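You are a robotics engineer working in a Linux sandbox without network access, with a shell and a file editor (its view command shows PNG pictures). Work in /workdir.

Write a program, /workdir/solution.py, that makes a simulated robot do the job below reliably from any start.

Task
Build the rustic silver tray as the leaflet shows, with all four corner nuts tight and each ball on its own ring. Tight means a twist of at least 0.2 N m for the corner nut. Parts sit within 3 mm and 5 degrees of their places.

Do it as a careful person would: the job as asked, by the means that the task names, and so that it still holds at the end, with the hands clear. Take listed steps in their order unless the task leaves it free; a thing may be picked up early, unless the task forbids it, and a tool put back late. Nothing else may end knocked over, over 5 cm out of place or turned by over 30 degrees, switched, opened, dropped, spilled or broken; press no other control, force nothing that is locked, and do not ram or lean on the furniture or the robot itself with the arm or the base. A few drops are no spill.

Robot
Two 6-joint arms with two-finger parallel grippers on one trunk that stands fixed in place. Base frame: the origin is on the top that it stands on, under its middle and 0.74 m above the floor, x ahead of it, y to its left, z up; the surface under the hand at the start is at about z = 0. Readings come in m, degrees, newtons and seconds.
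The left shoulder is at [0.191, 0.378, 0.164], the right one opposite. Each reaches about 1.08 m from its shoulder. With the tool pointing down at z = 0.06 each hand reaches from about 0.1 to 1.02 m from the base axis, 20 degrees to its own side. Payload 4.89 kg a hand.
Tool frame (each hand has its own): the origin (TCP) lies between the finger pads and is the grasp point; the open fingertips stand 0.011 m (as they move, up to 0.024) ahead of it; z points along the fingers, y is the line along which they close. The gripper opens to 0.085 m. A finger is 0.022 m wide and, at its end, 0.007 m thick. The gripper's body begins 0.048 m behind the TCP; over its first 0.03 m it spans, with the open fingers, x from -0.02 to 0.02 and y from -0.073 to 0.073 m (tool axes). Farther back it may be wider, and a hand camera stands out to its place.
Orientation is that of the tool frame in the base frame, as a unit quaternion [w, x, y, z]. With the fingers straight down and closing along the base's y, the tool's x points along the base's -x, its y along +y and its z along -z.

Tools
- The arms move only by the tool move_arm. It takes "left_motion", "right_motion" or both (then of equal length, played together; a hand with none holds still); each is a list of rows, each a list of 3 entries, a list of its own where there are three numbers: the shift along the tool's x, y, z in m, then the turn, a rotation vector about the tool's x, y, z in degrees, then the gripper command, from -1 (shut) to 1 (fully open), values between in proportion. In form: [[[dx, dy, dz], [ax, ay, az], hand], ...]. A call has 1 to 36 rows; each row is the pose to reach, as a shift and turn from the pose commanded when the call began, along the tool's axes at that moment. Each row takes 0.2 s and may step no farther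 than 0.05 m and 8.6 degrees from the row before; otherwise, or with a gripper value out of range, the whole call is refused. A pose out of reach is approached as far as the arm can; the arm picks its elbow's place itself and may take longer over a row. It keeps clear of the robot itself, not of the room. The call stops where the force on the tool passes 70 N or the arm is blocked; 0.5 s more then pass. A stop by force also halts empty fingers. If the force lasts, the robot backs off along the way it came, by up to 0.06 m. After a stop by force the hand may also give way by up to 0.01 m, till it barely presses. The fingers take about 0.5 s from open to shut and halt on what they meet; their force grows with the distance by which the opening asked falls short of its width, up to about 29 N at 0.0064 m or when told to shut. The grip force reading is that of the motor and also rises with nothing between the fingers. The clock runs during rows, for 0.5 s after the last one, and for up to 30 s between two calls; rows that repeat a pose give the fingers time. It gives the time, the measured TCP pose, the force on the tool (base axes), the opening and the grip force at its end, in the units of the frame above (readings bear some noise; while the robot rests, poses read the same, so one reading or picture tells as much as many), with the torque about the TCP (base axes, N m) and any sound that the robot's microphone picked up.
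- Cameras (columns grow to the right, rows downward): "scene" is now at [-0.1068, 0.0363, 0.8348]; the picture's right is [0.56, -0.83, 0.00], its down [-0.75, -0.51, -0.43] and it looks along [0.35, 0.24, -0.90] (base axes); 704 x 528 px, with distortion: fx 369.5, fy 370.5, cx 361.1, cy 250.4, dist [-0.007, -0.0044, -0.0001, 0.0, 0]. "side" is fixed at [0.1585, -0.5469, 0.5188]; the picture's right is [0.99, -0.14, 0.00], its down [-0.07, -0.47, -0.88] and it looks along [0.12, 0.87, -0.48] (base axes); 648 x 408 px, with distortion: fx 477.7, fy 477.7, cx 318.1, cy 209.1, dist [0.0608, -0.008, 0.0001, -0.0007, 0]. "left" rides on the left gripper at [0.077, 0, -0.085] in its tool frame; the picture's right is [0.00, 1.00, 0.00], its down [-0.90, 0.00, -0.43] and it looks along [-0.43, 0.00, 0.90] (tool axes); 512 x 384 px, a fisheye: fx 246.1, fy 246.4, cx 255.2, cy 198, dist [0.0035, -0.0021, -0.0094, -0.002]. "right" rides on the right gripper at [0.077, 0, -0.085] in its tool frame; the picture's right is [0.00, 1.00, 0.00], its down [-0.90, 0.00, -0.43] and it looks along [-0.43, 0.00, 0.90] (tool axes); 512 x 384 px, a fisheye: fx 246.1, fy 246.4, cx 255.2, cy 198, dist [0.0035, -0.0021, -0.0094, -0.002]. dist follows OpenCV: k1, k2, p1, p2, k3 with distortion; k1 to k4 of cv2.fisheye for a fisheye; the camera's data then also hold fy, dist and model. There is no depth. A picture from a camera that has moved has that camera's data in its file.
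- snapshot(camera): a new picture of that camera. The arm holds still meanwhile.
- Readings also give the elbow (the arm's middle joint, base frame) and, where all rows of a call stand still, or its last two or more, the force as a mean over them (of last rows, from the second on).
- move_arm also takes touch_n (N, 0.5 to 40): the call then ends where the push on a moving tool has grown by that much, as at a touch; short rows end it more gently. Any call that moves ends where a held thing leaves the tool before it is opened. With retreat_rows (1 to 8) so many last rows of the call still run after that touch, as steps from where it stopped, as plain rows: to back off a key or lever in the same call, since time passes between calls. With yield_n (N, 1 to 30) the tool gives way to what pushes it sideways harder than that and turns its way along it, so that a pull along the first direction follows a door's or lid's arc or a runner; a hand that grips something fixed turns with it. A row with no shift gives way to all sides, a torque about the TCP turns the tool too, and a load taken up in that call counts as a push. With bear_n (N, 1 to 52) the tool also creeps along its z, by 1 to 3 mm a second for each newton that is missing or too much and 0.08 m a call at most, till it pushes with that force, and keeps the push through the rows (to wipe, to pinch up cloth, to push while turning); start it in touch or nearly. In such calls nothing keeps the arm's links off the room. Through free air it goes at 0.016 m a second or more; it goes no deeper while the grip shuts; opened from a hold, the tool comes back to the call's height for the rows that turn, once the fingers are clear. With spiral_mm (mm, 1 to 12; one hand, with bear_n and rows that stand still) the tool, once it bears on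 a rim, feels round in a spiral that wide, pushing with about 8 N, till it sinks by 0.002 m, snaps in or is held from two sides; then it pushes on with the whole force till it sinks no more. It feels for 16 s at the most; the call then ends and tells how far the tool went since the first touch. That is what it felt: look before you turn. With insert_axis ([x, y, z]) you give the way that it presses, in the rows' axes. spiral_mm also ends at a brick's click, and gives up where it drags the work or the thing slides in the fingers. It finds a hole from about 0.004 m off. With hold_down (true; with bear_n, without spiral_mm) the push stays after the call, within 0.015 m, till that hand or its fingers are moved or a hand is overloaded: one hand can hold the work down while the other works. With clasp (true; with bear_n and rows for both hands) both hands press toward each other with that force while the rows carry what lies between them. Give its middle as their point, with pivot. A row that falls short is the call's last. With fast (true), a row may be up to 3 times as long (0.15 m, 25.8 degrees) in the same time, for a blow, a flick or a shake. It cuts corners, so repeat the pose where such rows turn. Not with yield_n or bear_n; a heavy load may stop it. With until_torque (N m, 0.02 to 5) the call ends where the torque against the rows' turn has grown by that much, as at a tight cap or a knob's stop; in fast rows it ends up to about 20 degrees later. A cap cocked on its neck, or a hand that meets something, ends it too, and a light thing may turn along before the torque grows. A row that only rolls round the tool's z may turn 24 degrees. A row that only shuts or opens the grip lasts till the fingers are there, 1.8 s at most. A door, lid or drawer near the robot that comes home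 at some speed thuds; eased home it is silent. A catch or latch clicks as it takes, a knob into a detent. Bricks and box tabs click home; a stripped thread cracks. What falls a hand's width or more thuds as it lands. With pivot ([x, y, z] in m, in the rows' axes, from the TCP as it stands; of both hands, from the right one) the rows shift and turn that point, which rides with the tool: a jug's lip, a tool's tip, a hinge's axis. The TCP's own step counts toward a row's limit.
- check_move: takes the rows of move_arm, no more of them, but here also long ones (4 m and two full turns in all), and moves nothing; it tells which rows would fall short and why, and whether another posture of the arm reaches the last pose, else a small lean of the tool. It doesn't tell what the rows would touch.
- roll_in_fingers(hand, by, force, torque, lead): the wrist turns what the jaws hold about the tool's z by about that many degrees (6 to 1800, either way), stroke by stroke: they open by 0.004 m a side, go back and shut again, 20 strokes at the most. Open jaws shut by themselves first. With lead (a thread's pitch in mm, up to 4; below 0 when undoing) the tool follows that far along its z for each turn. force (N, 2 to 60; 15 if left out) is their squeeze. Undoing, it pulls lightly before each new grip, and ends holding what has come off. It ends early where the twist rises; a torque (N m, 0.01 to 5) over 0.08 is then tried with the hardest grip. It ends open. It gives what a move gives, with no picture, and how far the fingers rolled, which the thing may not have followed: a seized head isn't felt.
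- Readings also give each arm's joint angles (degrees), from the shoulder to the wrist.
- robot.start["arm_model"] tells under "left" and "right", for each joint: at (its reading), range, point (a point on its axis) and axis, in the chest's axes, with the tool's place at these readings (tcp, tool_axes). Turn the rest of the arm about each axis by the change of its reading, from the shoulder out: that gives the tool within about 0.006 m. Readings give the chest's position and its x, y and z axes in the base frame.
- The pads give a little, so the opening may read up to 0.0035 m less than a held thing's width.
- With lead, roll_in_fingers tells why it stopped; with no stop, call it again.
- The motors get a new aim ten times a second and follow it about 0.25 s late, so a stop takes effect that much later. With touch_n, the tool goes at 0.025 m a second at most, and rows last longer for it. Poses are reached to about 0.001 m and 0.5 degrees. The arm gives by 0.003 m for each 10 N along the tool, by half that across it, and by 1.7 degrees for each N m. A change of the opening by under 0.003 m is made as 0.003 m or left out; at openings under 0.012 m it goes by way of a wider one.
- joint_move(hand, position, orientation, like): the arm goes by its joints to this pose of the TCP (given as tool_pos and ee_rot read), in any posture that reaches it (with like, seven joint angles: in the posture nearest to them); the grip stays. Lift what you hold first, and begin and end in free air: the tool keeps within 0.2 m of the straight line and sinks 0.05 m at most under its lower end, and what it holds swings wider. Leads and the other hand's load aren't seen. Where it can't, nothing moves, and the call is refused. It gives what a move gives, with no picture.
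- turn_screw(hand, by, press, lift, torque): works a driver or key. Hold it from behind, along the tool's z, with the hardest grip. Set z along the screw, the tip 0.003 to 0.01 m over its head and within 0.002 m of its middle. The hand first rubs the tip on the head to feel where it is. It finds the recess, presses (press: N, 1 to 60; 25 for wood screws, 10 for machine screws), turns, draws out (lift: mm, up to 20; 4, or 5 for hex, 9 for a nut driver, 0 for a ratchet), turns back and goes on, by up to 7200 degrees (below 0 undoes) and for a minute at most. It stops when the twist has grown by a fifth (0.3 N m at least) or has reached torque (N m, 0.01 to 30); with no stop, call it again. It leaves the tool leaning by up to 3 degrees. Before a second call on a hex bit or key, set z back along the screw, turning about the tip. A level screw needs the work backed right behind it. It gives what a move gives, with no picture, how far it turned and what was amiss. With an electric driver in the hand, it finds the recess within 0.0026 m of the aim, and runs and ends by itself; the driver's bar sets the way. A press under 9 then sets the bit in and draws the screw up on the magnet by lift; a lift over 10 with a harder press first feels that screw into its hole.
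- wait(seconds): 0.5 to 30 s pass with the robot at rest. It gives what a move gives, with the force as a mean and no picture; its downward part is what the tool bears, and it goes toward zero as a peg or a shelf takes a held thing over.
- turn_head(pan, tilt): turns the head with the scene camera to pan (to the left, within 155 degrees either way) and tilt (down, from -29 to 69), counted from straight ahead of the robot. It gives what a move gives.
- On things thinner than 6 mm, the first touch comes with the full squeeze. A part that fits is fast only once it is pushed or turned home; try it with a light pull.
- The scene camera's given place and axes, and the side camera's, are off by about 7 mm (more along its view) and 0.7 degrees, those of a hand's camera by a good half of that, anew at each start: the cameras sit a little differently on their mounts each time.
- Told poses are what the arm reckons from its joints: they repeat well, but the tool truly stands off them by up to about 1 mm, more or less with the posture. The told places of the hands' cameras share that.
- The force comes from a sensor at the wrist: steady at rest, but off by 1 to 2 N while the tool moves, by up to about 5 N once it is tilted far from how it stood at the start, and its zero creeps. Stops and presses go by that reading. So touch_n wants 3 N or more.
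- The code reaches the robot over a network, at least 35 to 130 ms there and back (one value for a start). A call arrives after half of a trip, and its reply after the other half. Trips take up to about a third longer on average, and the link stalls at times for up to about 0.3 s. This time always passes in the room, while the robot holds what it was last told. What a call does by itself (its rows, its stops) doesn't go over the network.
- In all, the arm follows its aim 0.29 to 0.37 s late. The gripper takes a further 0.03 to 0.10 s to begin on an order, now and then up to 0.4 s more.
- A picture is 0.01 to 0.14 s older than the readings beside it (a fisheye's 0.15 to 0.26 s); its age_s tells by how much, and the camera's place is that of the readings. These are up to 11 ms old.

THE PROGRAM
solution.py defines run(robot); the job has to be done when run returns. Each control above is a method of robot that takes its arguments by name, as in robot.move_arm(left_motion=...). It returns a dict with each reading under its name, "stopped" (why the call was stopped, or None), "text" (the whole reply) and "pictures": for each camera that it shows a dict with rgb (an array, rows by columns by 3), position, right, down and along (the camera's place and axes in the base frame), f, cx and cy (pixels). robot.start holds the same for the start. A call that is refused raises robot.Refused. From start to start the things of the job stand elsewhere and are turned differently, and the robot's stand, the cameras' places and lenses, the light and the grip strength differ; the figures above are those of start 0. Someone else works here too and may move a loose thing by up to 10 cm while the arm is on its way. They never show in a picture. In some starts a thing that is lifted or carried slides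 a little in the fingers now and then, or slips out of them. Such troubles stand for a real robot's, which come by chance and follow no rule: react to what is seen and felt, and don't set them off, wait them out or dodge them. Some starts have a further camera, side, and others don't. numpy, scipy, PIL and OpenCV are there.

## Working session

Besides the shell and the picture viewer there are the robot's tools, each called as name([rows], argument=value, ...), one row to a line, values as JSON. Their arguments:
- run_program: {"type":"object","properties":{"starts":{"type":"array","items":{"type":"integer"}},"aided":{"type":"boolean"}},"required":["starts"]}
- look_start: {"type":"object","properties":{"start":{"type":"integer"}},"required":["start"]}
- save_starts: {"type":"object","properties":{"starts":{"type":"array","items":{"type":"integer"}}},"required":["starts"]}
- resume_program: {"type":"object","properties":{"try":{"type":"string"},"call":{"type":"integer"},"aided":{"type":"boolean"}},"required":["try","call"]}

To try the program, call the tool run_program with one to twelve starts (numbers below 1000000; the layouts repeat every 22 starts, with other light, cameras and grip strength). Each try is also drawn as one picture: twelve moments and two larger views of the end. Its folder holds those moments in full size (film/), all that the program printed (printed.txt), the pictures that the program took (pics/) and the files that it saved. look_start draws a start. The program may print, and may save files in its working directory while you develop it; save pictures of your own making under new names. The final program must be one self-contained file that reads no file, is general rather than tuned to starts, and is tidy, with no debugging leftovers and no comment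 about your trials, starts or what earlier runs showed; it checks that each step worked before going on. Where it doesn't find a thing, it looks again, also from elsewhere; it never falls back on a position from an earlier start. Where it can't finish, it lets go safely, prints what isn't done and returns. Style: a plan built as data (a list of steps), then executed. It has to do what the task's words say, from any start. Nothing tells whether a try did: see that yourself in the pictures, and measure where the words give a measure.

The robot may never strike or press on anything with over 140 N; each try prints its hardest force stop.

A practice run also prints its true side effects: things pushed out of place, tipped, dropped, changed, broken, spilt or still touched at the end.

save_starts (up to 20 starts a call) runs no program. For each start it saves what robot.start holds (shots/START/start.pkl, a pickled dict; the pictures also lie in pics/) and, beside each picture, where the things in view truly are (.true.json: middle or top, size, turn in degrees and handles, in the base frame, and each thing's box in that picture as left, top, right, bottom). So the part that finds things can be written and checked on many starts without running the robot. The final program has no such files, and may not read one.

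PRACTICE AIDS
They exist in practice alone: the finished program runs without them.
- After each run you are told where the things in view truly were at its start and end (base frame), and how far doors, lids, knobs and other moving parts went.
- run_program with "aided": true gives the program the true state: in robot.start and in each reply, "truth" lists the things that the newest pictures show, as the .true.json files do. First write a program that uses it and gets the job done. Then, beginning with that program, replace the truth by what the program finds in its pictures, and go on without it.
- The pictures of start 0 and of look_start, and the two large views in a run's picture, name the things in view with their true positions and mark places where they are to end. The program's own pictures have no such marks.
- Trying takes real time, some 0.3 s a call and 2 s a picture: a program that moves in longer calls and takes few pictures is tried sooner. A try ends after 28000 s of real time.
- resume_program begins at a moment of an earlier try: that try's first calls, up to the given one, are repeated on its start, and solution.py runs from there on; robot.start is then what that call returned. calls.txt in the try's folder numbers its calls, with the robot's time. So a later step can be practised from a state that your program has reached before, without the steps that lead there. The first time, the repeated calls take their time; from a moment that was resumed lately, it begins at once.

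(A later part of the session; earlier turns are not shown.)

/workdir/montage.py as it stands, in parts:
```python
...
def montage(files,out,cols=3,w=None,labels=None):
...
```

```bash
cd /workdir && ls && cat dev.py && cat solution.py
```

```text
__pycache__
dev.py
geo.py
geo2.py
montage.py
pics
runs
shots
show.py
solution.py
start0
v
x.npy
import numpy as np, cv2, pickle, json
from scipy.spatial.transform import Rotation as Rot
def rays(p,uv):
    uv=np.asarray(uv,float).reshape(-1,1,2)
    K=np.array([[p['f'],0,p['cx']],[0,p.get('fy',p['f']),p['cy']],[0,0,1.]])
    d=np.array(p.get('dist',[0]*5),float)
    n=(cv2.fisheye.undistortPoints(uv,K,d) if p.get('model')=='fisheye' else cv2.undistortPoints(uv,K,d)).reshape(-1,2)
    R=np.array([p['right'],p['down'],p['along']],float)
    v=np.c_[n,np.ones(len(n))]@R
    return v/np.linalg.norm(v,axis=1,keepdims=True)
def onplane(p,uv,z):
    v=rays(p,uv);o=np.array(p['position'])
    return o+v*((z-o[2])/v[:,2])[:,None]
def tri(obs):
    A=np.zeros((3,3));b=np.zeros(3)
    for p,uv in obs:
        v=rays(p,uv)[0];M=np.eye(3)-np.outer(v,v);A+=M;b+=M@np.array(p['position'])
    return np.linalg.solve(A,b)
def project(p,P):
    P=np.asarray(P,float);sh=P.shape[:-1];P=P.reshape(-1,3)
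    R=np.array([p['right'],p['down'],p['along']],float)
    c=(P-np.array(p['position']))@R.T
    d=np.array(p['dist'],float)
    if p['model']=='fisheye':
        r=np.hypot(c[:,0],c[:,1])+1e-12;t=np.arctan2(r,c[:,2]);t2=t*t
        s=t*(1+t2*(d[0]+t2*(d[1]+t2*(d[2]+t2*d[3]))))/r
        x,y=c[:,0]*s,c[:,1]*s
    else:
        a,b=c[:,0]/c[:,2],c[:,1]/c[:,2];r2=a*a+b*b
        s=1+r2*(d[0]+r2*(d[1]+r2*d[4]))
        x=a*s+2*d[2]*a*b+d[3]*(r2+2*a*a);y=b*s+d[2]*(r2+2*b*b)+2*d[3]*a*b
    return np.stack([p['f']*x+p['cx'],p['fy']*y+p['cy']],-1).reshape(sh+(2,))
def loadpic(f):
    p=json.load(open(f[:-4]+'.json'));p['rgb']=cv2.imread(f)[...,::-1].copy();return p
def ortho(p,x0,x1,y0,y1,z,res):
    X,Y=np.meshgrid(np.arange(x1,x0,-res),np.arange(y1,y0,-res),indexing='ij')
    uv=project(p,np.stack([X,Y,np.full_like(X,z)],-1)).astype(np.float32)
    return cv2.remap(p['rgb'],uv[...,0],uv[...,1],cv2.INTER_CUBIC)
def quat2R(q): return Rot.from_quat([q[1],q[2],q[3],q[0]]).as_matrix()
DOWN=np.diag([-1.,1,-1])
def down(yaw=0,pitch=0): return Rot.from_euler('z',yaw,degrees=True).as_matrix()@Rot.from_euler('y',-pitch,degrees=True).as_matrix()@DOWN
class Bot:
    def __init__(s,robot): s.r=robot;s.last=robot.start;s.g={'left':1,'right':1}
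    def pose(s,h): return np.array(s.last[h+'_tool_pos']),quat2R(s.last[h+'_ee_rot'])
    def go(s,h,p,R=None,g=None,step=0.04,astep=8,**kw):
        p0,R0=s.pose(h)
        if R is None:R=R0
        if g is not None:s.g[h]=g
        d=R0.T@(np.array(p)-p0);rv=Rot.from_matrix(R0.T@R).as_rotvec(degrees=True)
        n=int(max(1,np.ceil(np.linalg.norm(d)/step),np.ceil(np.linalg.norm(rv)/astep)))
        rows=[[list(d*k/n),list(rv*k/n),s.g[h]] for k in range(1,n+1)]
        s.last=s.r.move_arm(**{h+'_motion':rows},**kw)
        return s.last
BASE={'left':np.array([0.06,0.42]),'right':np.array([0.06,-0.42])}
def wrap(a): return (a+180)%360-180
def yawof(R): return np.degrees(np.arctan2(-R[0,1],R[1,1]))
def heading(h,p):
    d=np.array(p[:2])-BASE[h];r=np.hypot(*d)
    return np.degrees(np.arctan2(d[1],d[0])+(1 if h=='left' else -1)*np.arcsin(min(1,0.127/r)))
def arc(b,h,p,yaw,pitch=0,g=None):
    p0,R0=b.pose(h);p=np.array(p,float)
    if g is not None:b.g[h]=g
    pit0=np.degrees(np.arcsin(R0[2,0]))*-1
    def st(p,yaw,pit):
        d=p[:2]-BASE[h];return np.array([np.arctan2(d[1],d[0]),np.hypot(*d),p[2],wrap(yaw-heading(h,p)),pit])
    a,c=st(p0,yawof(R0),pit0),st(p,yaw,pitch)
    def pose(s):
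        rr=min(s[1],(max(p0[0],p[0],0.36)-0.06)/max(np.cos(s[0]),1e-3))
        q=np.r_[BASE[h]+rr*np.array([np.cos(s[0]),np.sin(s[0])]),s[2]]
        return q,down(s[3]+heading(h,q),s[4])
    for n in range(1,300):
        P=[(p0,R0)]+[pose(a+(c-a)*k/n) for k in range(1,n+1)]
        if all(np.linalg.norm(x[0]-y[0])<0.047 and Rot.from_matrix(x[1].T@y[1]).magnitude()<np.radians(8.2) for x,y in zip(P,P[1:])):break
    for i in range(0,n,20):
        q,R=P[i]
        rows=[[list(R.T@(x-q)),list(Rot.from_matrix(R.T@X).as_rotvec(degrees=True)),b.g[h]] for x,X in P[i+1:i+21]]
        b.last=b.r.move_arm(**{h+'_motion':rows})
        if b.last['stopped']:print('STOP',b.last['stopped'])
    return b.last
def brief(r,h): return f"{r['clock']} {r[h+'_tool_pos']} {r[h+'_ee_rot']} F{r[h+'_wrist_force']} M{r[h+'_moment']} gap {r[h+'_finger_gap']} {r[h+'_gripper_force']} stop {r['stopped']}"
import sys,time; sys.path.insert(0,'/workdir')
from dev import *
def G(w): return w/0.085*2-1
def run(robot):
    b=Bot(robot)
    T={}
    def snap(h):
        r=robot.snapshot(camera=h)
        for t in r['truth']: T[t['name'],tuple(t['centre'])]=t
    def park(h):
        s=1 if h=='left' else -1
        p=np.r_[BASE[h]+0.48*np.array([np.cos(2.3),s*np.sin(2.3)]),0.3]
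        arc(b,h,p,heading(h,p))
    park('right')
    for y in (0.75,0.55,0.35,0.15):
        arc(b,'left',[0.335,y,0.30],0);snap('left')
    F=[t for t in T.values() if t['name']=='plank floor']
    A=bool(F) and F[0]['centre'][1]>0
    def floorviews(h):
        c=np.array([t for t in T.values() if t['name']=='plank floor'][0]['centre'][:2])
        d=c-BASE[h];r=np.hypot(*d);d/=r
        c=BASE[h]+d*np.clip(r,0.30,0.78)
        hd=np.degrees(np.arctan2(d[1],d[0]))
        for rel,z in((0,0.17),(-100,0.15),(100,0.15)):
            arc(b,h,[*c,z],hd+rel);snap(h)
    if A:
        floorviews('left')
        for p in((0.33,0.70),(0.26,0.02),(0.40,-0.02)): arc(b,'left',[*p,0.14],0);snap('left')
    park('left')
    for y in (-0.65,-0.45,-0.25,-0.05):
        arc(b,'right',[0.335,y,0.30],0);snap('right')
    floorviews('right')
    if not A:
        for p in((0.38,0.15),(0.33,-0.53),(0.45,-0.57)): arc(b,'right',[*p,0.14],0);snap('right')
        park('right');floorviews('left')
    json.dump(list(T.values()),open('truth.json','w'))
```

```bash
cd /workdir && cat geo.py && cat geo2.py && cat show.py && cat montage.py && ls runs runs/008_start3 runs/008_start3/pics | head -120
```

```text
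from dev import *
import glob
from scipy.optimize import least_squares
from scipy.ndimage import map_coordinates
from montage import montage
fs=sorted(glob.glob('runs/003_start0/pics/*_left.png'))[1:]
P=[loadpic(f) for f in fs]
def cal(p,c):
    R=np.array([p['right'],p['down'],p['along']]);u,_,vt=np.linalg.svd(R);R=u@vt
    q=dict(p);q['position']=np.array(p['position'])+R.T@c[:3]
    q['right'],q['down'],q['along']=Rot.from_rotvec(c[3:6]).as_matrix()@R
    return q
def measure(q,X,T,w):
    uv=project(q,X);t=project(q,X+T*1e-4)-uv;t/=np.linalg.norm(t,axis=1,keepdims=True);n=t[:,::-1]*[1,-1]
    s=np.arange(-w-1,w+1.01,0.25)
    im=q['rgb'].astype(np.float32)
    pr=0
    for k in(-1,0,1):
        g=(uv[:,None]+s[None,:,None]*n[:,None]+k*t[:,None]).astype(np.float32)
        pr=pr+np.stack([map_coordinates(im[...,c],[g[...,1],g[...,0]],order=1) for c in range(3)],-1)/3
    d=np.linalg.norm(pr[:,6:]-pr[:,:-6],axis=2);s=s[3:-3]
    k=np.clip(d.argmax(1),1,d.shape[1]-2);i=np.arange(len(k))
    W=np.maximum(d-0.6*d[i,k][:,None],0)*(abs(s[None]-s[k][:,None])<1.6)
    off=(W*s).sum(1)/(W.sum(1)+1e-9)
    ok=(d[i,k]>12)&(uv[:,0]>5)&(uv[:,0]<507)&(uv[:,1]>5)&(uv[:,1]<380)&~((uv[:,1]>232)&(abs(uv[:,0]-255)>72))&(uv[:,1]<345)&(np.hypot(uv[:,0]-255,uv[:,1]-198)<255)
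    return uv+off[:,None]*n,n,ok
def Rz(a): return Rot.from_euler('z',a).as_matrix()
# params: cal6, floor x,y,yaw, ztop, pegs 8, peg r, peg h, halfL, halfW
def floor_pts(x,eye):
    o=np.array([x[6],x[7],0]);R=Rz(x[8]);e=R.T@(eye-o)
    X=[];T=[]
    a=np.linspace(0,2*np.pi,32,endpoint=False);n=np.c_[np.cos(a),np.sin(a),0*a];t=np.c_[-n[:,1],n[:,0],0*a]
    for k in range(4):
        c=np.r_[x[10+2*k:12+2*k],x[9]];p=c+n*x[18]
        near=((e-p)*n).sum(1)>0
        p[:,2]+=np.where(near,0,x[19]);X.append(p);T.append(t)
    for s in(-1,1):
        l=np.linspace(-.11,.11,16);X.append(np.c_[l,0*l+s*x[21],0*l+x[9]]);T.append(np.tile([1,0,0],(16,1)) if s*e[1]<x[21] else np.full((16,3),np.nan))
        l=np.linspace(-.06,.06,10);X.append(np.c_[0*l+s*x[20],l,0*l+x[9]]);T.append(np.tile([0,1,0],(10,1)) if s*e[0]<x[20] else np.full((10,3),np.nan))
    return np.vstack(X)@R.T+o,np.vstack(T)@R.T
if __name__=='__main__':
    x=np.r_[np.zeros(6),0.296,0.332,np.radians(-89),0.010,-.082,.011,-.027,-.021,.027,.021,.082,-.011,0.0125,0.004,0.14,0.09]
    V=[0,1,2,3,4,5,6,7,8,9,14]
    for w in(12,8,5,3,2,2):
        M=[]
        for v in V:
            q=cal(P[v],x[:6]);X,T=floor_pts(x,q['position']);good=~np.isnan(T[:,0]);T[~good]=1
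            uv,n,ok=measure(q,X,T,w);M.append((v,uv,n,ok&good,q['position']))
        x0=x.copy()
        def res(x):
            r=[((project(cal(P[v],x[:6]),floor_pts(x,e)[0])-uv)*n).sum(1)[ok] for v,uv,n,ok,e in M]
            return np.concatenate(r+[(x[9:]-x0[9:])*(1e4 if w>4 else 1)])
        s=least_squares(res,x,loss='cauchy',f_scale=w/5,x_scale=1e-3);x=s.x
        print(w,np.median(abs(s.fun)))
    np.set_printoptions(suppress=True,precision=2)
    print('cal mm',x[:3]*1e3,'deg',np.degrees(x[3:6]),'floor',x[6:8]*1e3,np.degrees(x[8]),x[9:]*1e3)
    np.save('x.npy',x)
    for v,uv,n,ok,e in M:
        def r1(y):
            xx=x.copy();xx[6:10]+=y;return ((project(cal(P[v],x[:6]),floor_pts(xx,e)[0])-uv)*n).sum(1)[ok]
        s=least_squares(r1,np.zeros(4),loss='cauchy',f_scale=.4,x_scale=1e-3);print(v,s.x[[0,1,3]]*1e3,np.degrees(s.x[2]).round(3),np.median(abs(s.fun)).round(2),ok.sum())
from geo import *
x=np.load('x.npy');Q=[cal(p,x[:6]) for p in P]
np.set_printoptions(suppress=True,precision=2)
def circ(c,r,N=32):
    a=np.linspace(0,2*np.pi,N,endpoint=False);n=np.c_[np.cos(a),np.sin(a),0*a];return np.array(c)+n*r,np.c_[-n[:,1],n[:,0],0*a]
def fit(fn,y,V,ws=(4,3,2,2)):
    y=np.array(y,float)
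    for w in ws:
        M=[(v,)+measure(Q[v],*fn(y,Q[v]['position']),w) for v in V]
        s=least_squares(lambda y:np.concatenate([((project(Q[v],fn(y,Q[v]['position'])[0])-uv)*n).sum(1)[ok] for v,uv,n,ok in M]),y,loss='cauchy',f_scale=w/5,x_scale=1e-3);y=s.x
    print(y*1e3,np.median(abs(s.fun)).round(2));return y
def crop(v,c,size,curves=(),S=480):
    q=Q[v];e=q['position'];a=np.array(c)-e;a/=np.linalg.norm(a);r=np.cross(a,[0,0,1.]);r/=np.linalg.norm(r);d=np.cross(a,r)
    g=np.linspace(-size/2,size/2,S);G=np.array(c)+g[None,:,None]*r+g[:,None,None]*d
    uv=project(q,G).astype(np.float32);im=cv2.remap(q['rgb'],uv[...,0],uv[...,1],cv2.INTER_CUBIC)[...,::-1]
    im=(255*(im/255.)**0.65).astype(np.uint8).copy()
    D=np.linalg.norm(np.array(c)-e)
    for X in curves:
        Y=X-e;Y=Y*(D/(Y@a))[:,None]
        for u,w in zip(Y@r,Y@d):cv2.circle(im,(int(round((u/size+.5)*(S-1))),int(round((w/size+.5)*(S-1)))),1,(0,0,255),-1)
    return im
if __name__=='__main__':
    print('holes')
    for c,V in[((0.189,0.668),[10,11]),((0.189,0.622),[10,11,13]),((0.447,0.622),[10,12,13]),((0.447,0.576),[10,12,13]),((0.224,0.714),[10,11,13]),((0.382,0.714),[10,11,13]),((0.224,0.082),[15,16,17,19,20]),((0.382,0.082),[15,16,19,20])]:
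        fit(lambda y,e:circ([y[0],y[1],0.02],y[2]),[*c,0.005],V)
    o=np.array([x[6],x[7],0]);R=Rz(x[8])
    def post(y,e,k):
        c=o+R@np.array([y[0],y[1],0]);d=c-e;d[2]=0;d/=np.linalg.norm(d);s=np.array([-d[1],d[0],0]);z=np.linspace(0.02,0.055,12)[:,None]*[0,0,1]
        return np.vstack([c+s*y[2]+z,c-s*y[2]+z]),np.tile([0,0,1.],(24,1))
    print('posts')
    for sx,sy,V in[(1,1,[0,2,5,6,14]),(-1,1,[0,1,7,8,9]),(1,-1,[0,1,2,6,9]),(-1,-1,[0,1,2,7,9])]:
        fit(lambda y,e:post(y,e,0),[sx*.129,sy*.079,0.004],V)
    pc=o+R@np.array([.129,.079,0]);pd=o+R@np.array([-.129,.079,0])
    ims=[crop(v,c+[0,0,.045],0.07,[circ(c+[0,0,z],0.004,16)[0] for z in(0.012,0.06,0.071)]) for v,c in[(5,pc),(6,pc),(8,pd),(7,pd)]]
    n=tri([(Q[20],(511-326*512/500,383-(990-750)*512/500)),(Q[16],(511-236*512/500,383-(654-375)*512/500))]);print(n)
    n=np.r_[n[:2],0]
    ims+=[crop(v,n+[0,0,.02],0.05,[circ(n+[0,0,z],r,24)[0] for z,r in((0.008,.012),(0.022,.012),(0.032,0.006))]) for v in(16,18,20,19)]
    c=np.array([0.299,-0.029,0])
    ims+=[crop(v,c+[0,0,.02],0.06,[circ(c+[0,0,z],r,24)[0] for z,r in((0.008,.019),(0.023,.019),(0.023,0.014))]) for v in(18,20)]
    c=np.array([0.303,0.082,0])
    bar=np.array([[0.303+t,0.082,z] for t in np.arange(-.05,.051,.005) for z in(0.02,0.044,.052)])
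    ims+=[crop(v,c+[0,0,.035],0.12,[bar]) for v in(18,17)]
    montage(ims,'v/m1.png',4)
import sys,glob,cv2
from montage import montage
run=sorted(glob.glob(f'runs/{sys.argv[1]}*'))[0]
fs=[f for f in sorted(glob.glob(run+'/pics/*.png'),key=lambda f:int(f.split('/')[-1].split('_')[0])) if '/000_' not in f]
sel=eval(sys.argv[2]) if len(sys.argv)>2 else range(len(fs))
cols=int(sys.argv[3]) if len(sys.argv)>3 else 4
w=int(sys.argv[4]) if len(sys.argv)>4 else 400
print(len(fs))
fs=[fs[i] for i in sel if -len(fs)<=i<len(fs)]
montage([cv2.imread(f) for f in fs],'v/m1.png',cols,w,[f.split('/')[-1] for f in fs])
import sys,cv2,numpy as np
def montage(files,out,cols=3,w=None,labels=None):
    ims=[cv2.imread(f) if isinstance(f,str) else f for f in files]
    if w: ims=[cv2.resize(i,(w,int(i.shape[0]*w/i.shape[1])),interpolation=cv2.INTER_AREA if w<i.shape[1] else cv2.INTER_CUBIC) for i in ims]
    H=max(i.shape[0] for i in ims);W=max(i.shape[1] for i in ims)
    rows=(len(ims)+cols-1)//cols
    M=np.zeros((rows*H,cols*W,3),np.uint8)
    for k,i in enumerate(ims):
        M[k//cols*H:k//cols*H+i.shape[0],k%cols*W:k%cols*W+i.shape[1]]=i
        t=labels[k] if labels else (files[k][-30:] if isinstance(files[k],str) else str(k))
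        cv2.putText(M,t,(k%cols*W+4,k//cols*H+14),0,0.45,(0,255,255),1)
    cv2.imwrite(out,M)
if __name__=='__main__':
    montage(sys.argv[4:],sys.argv[1],int(sys.argv[2]),int(sys.argv[3]) or None)
runs:
002_start0
003_start0
004_start0
005_start0
006_start0
008_start10
008_start14
008_start15
008_start16
008_start17
008_start18
008_start28
008_start3
008_start7
008_start8

runs/008_start3:
calls.txt
film
film.png
pics
printed.txt
solution.py
truth.json

runs/008_start3/pics:
000_left.json
000_left.png
000_right.json
000_right.png
000_scene.json
000_scene.png
000_side.json
000_side.png
005_left.json
005_left.png
007_left.json
007_left.png
010_left.json
010_left.png
012_left.json
012_left.png
018_right.json
018_right.png
020_right.json
020_right.png
022_right.json
022_right.png
025_right.json
025_right.png
027_right.json
027_right.png
030_right.json
030_right.png
034_right.json
034_right.png
036_right.json
036_right.png
040_right.json
040_right.png
043_right.json
043_right.png
054_left.json
054_left.png
056_left.json
056_left.png
060_left.json
060_left.png
```

View /workdir/start0/pics/000_scene.png

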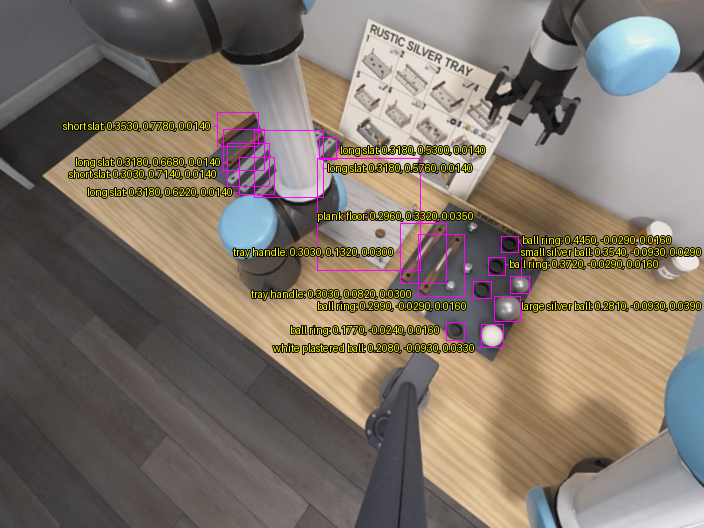

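```bash
cd /workdir && python3 show.py 008_start14 "range(0,12)" 4 480 && cat runs/008_start14/truth.json | head -c 3000
```

```text
17
[{"name": "plank floor", "centre": [0.309, 0.328, 0.035], "size": [0.28, 0.18, 0.07], "yaw": -90.0, "tilt": 0, "foot_top_z": [0.0, 0.071]}, {"name": "long slat", "centre": [0.315, 0.524, 0.014], "size": [0.28, 0.022, 0.012], "yaw": 3.0, "tilt": 0, "foot_top_z": [0.008, 0.02]}, {"name": "long slat", "centre": [0.312, 0.57, 0.014], "size": [0.28, 0.022, 0.012], "yaw": 3.0, "tilt": 0, "foot_top_z": [0.008, 0.02]}, {"name": "long slat", "centre": [0.309, 0.616, 0.014], "size": [0.28, 0.022, 0.012], "yaw": 3.0, "tilt": 0, "foot_top_z": [0.008, 0.02]}, {"name": "long slat", "centre": [0.307, 0.662, 0.014], "size": [0.28, 0.022, 0.012], "yaw": 3.0, "tilt": 0, "foot_top_z": [0.008, 0.02]}, {"name": "short slat", "centre": [0.289, 0.707, 0.014], "size": [0.18, 0.022, 0.012], "yaw": 3.0, "tilt": 0, "foot_top_z": [0.008, 0.02]}, {"name": "short slat", "centre": [0.286, 0.753, 0.014], "size": [0.18, 0.022, 0.012], "yaw": 3.0, "tilt": 0, "foot_top_z": [0.008, 0.02]}, {"name": "tray handle", "centre": [0.303, 0.132, 0.03], "size": [0.18, 0.022, 0.044], "yaw": 0.0, "tilt": 0, "foot_top_z": [0.008, 0.052]}, {"name": "tray handle", "centre": [0.303, 0.082, 0.03], "size": [0.18, 0.022, 0.044], "yaw": 0.0, "tilt": 0, "foot_top_z": [0.008, 0.052]}, {"name": "ball ring", "centre": [0.173, -0.019, 0.016], "size": [0.038, 0.038, 0.015], "yaw": -47.0, "tilt": 0, "foot_top_z": [0.008, 0.023]}, {"name": "white plastered ball", "centre": [0.208, -0.093, 0.033], "size": [0.046, 0.046, 0.046], "yaw": -90.0, "tilt": 0, "foot_top_z": [0.01, 0.056]}, {"name": "ball ring", "centre": [0.25, -0.033, 0.016], "size": [0.038, 0.038, 0.015], "yaw": -89.0, "tilt": 0, "foot_top_z":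 [0.008, 0.023]}, {"name": "large silver ball", "centre": [0.281, -0.093, 0.039], "size": [0.056, 0.056, 0.056], "yaw": -90.0, "tilt": 0, "foot_top_z": [0.011, 0.067]}, {"name": "ball ring", "centre": [0.372, -0.029, 0.016], "size": [0.038, 0.038, 0.015], "yaw": -90.0, "tilt": 0, "foot_top_z": [0.008, 0.023]}, {"name": "small silver ball", "centre": [0.354, -0.093, 0.029], "size": [0.04, 0.04, 0.04], "yaw": -90.0, "tilt": 0, "foot_top_z": [0.009, 0.049]}, {"name": "ball ring", "centre": [0.442, -0.002, 0.016], "size": [0.038, 0.038, 0.015], "yaw": -122.0, "tilt": 0, "foot_top_z": [0.008, 0.023]}]
```

View /workdir/v/m1.png

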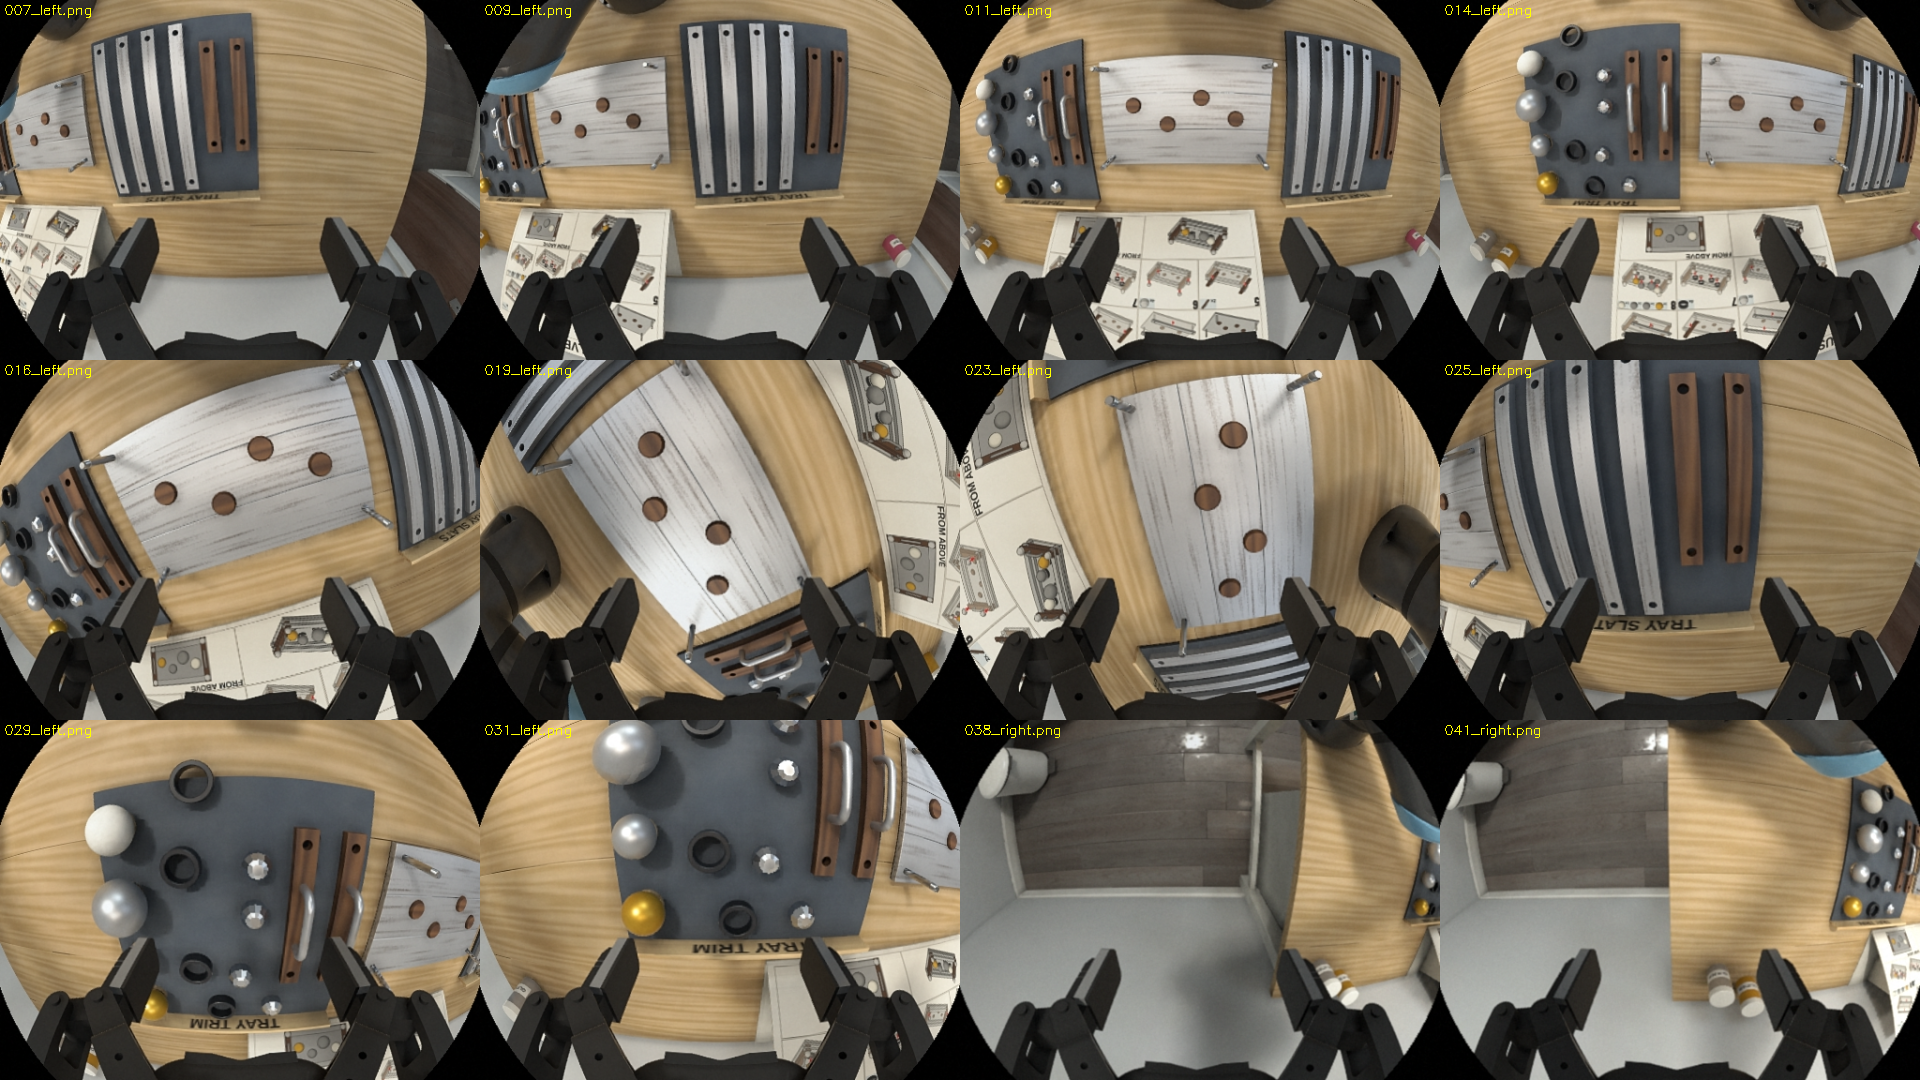

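```bash
cd /workdir && python3 - <<'E'
import json,glob,pickle,numpy as np
for s in range(20):
    T={}
    for f in glob.glob(f'shots/{s}/**/*.true.json',recursive=True):
        d=json.load(open(f))
        L=d if isinstance(d,list) else d.get('things',d)
        for t in L: T[t['name'],tuple(t['centre'])]=t
    fl=[t for t in T.values() if t['name']=='plank floor']
    odd=[(t['name'],t['centre'],t['yaw'],t['tilt']) for t in T.values() if ('slat' in t['name'] or 'handle' in t['name']) and (t['tilt']>1 or abs((t['yaw']+90)%180-90)>4)]
    print(s,[(t['centre'][:2],t['yaw']) for t in fl],odd)
d=pickle.load(open('shots/0/start.pkl','rb'))
print(d.keys()); print(d['arm_model']); print({k:v for k,v in d['pictures']['left'].items() if k!='rgb'})
E
python3 - <<'E'
import sys; sys.path.insert(0,'/workdir')
import glob,cv2
from montage import montage
fs=[];L=[]
for s in (3,7,8,10,15,16,17,18,28):
    f=sorted(glob.glob(f'/workdir/runs/008_start{s}/pics/0*.png'))
    f=[x for x in f if '/000_' not in x]
    sel=[f[1],f[3]] if s in (7,16,17,18,28) else [f[4],f[7]]
    fs+=sel;L+=[str(s)]*2
montage([cv2.imread(f)[:250] for f in fs],'/workdir/v/m1.png',4,480,L)
E
```

```text
0 [([0.296, 0.332], -89.0)] [('short slat', [0.353, 0.778, 0.014], 174.0, 0)]
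1 [([0.322, 0.319], -8.0)] [('short slat', [0.277, 0.775, 0.014], -173.0, 0)]
2 [([0.272, -0.201], 15.0)] []
3 [([0.308, -0.23], -159.0)] [('short slat', [0.348, 0.247, 0.012], 161.0, 9)]
4 [([0.241, 0.323], 82.0)] []
5 [([0.318, -0.209], -4.0)] []
6 [([0.281, 0.35], -17.0)] [('short slat', [0.26, 0.78, 0.014], -21.0, 0)]
7 [([0.247, 0.333], -91.0)] [('short slat', [0.315, 0.779, 0.014], 17.0, 0)]
8 [([0.311, -0.226], -163.0)] []
9 [([0.306, 0.329], -83.0)] []
10 [([0.293, -0.224], -17.0)] [('short slat', [0.267, 0.243, 0.01], 0.0, 28)]
11 [([0.294, -0.221], 102.0)] []
12 [([0.29, 0.33], -24.0)] []
13 [([0.289, 0.333], -83.0)] []
14 [([0.309, 0.328], -90.0)] []
15 [([0.304, -0.3], 169.0)] [('tray handle', [0.352, -0.481, 0.028], 165.0, 10)]
16 [([0.299, 0.356], 10.0)] [('short slat', [0.298, 0.787, 0.014], -166.0, 14)]
17 [([0.312, 0.328], -92.0)] [('short slat', [0.356, 0.801, 0.012], 150.0, 7)]
18 [([0.295, 0.359], -12.0)] []
19 [([0.293, 0.35], 165.0)] []
dict_keys(['stopped', 'text', 'clock', 'left_tool_pos', 'left_ee_rot', 'left_wrist_force', 'left_moment', 'left_finger_gap', 'left_gripper_force', 'left_joint angles', 'left_elbow', 'right_tool_pos', 'right_ee_rot', 'right_wrist_force', 'right_moment', 'right_finger_gap', 'right_gripper_force', 'right_joint angles', 'right_elbow', 'chest position', 'chest axes', 'head pan, tilt', 'pictures', 'arm_model'])
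{'left': {'at': [-72.28, 6.14, 0.0, 89.04, 95.2, 89.99, -72.31], 'range': [[-170.0, 170.0], [-95.0, 112.0], [0.0, 0.0], [2.0, 164.0], [-66.0, 273.0], [-170.0, 170.0], [-175.0, 175.0]], 'point': [[0.06, 0.42, 0.0], [0.1915, 0.378, 0.0], [0.1915, 0.378, 0.0], [0.0805, 0.4612, 0.4226], [0.1993, 0.833, 0.3872], [0.3203, 0.7944, 0.3872], [0.3508, 0.8896, 0.2872]], 'axis': [[0.0, 0.0, -1.0], [-0.9525, 0.3044, 0.0], [0.0, 0.0, 0.0], [-0.9525, 0.3044, 0.0], [0.9525, -0.3044, 0.0], [0.3044, 0.9525, 0.0002], [-0.0002, -0.0002, 1.0]], 'slides': [False, False, False, False, False, False, False], 'tcp': [0.3508, 0.8897, 0.1452], 'tool_axes': [[-1.0, 0.0005, -0.0002], [0.0005, 1.0, 0.0002], [0.0002, 0.0002, -1.0]]}, 'right': {'at': [39.26, 19.68, 0.0, 70.17, 89.93, 90.0, 39.33], 'range': [[-170.0, 170.0], [-95.0, 112.0], [0.0, 0.0], [2.0, 164.0], [-66.0, 273.0], [-170.0, 170.0], [-175.0, 175.0]], 'point': [[0.06, -0.42, 0.0], [-0.0273, -0.3131, 0.0], [-0.0273, -0.3131, 0.0], [0.1664, -0.324, 0.4002], [0.4699, -0.0759, 0.4012], [0.3896, 0.0224, 0.4012], [0.4671, 0.0858, 0.3014]], 'axis': [[0.0, 0.0, 1.0], [-0.6328, 0.7743, 0.0], [0.0, 0.0, 0.0], [-0.6328, 0.7743, 0.0], [0.6328, -0.7743, 0.0], [-0.7743, -0.6328, -0.0015], [0.0011, 0.001, -1.0]], 'slides': [False, False, False, False, False, False, False], 'tcp': [0.4673, 0.0859, 0.1593], 'tool_axes': [[-1.0, 0.0013, -0.0011], [0.0013, 1.0, 0.001], [0.0011, 0.001, -1.0]]}}
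{'position': array([0.2728, 0.8903, 0.3941]), 'right': array([ 1.2e-03,  1.0e+00, -5.0e-04]), 'down': array([ 9.020e-01, -9.000e-04,  4.318e-01]), 'along': array([ 0.4318, -0.001 , -0.902 ]), 'f': 246.1, 'cx': 255.2, 'cy': 198.0, 'fy': 246.4, 'dist': array([ 0.0035, -0.0021, -0.0094, -0.002 ]), 'model': 'fisheye', 'age_s': 0.202}
```

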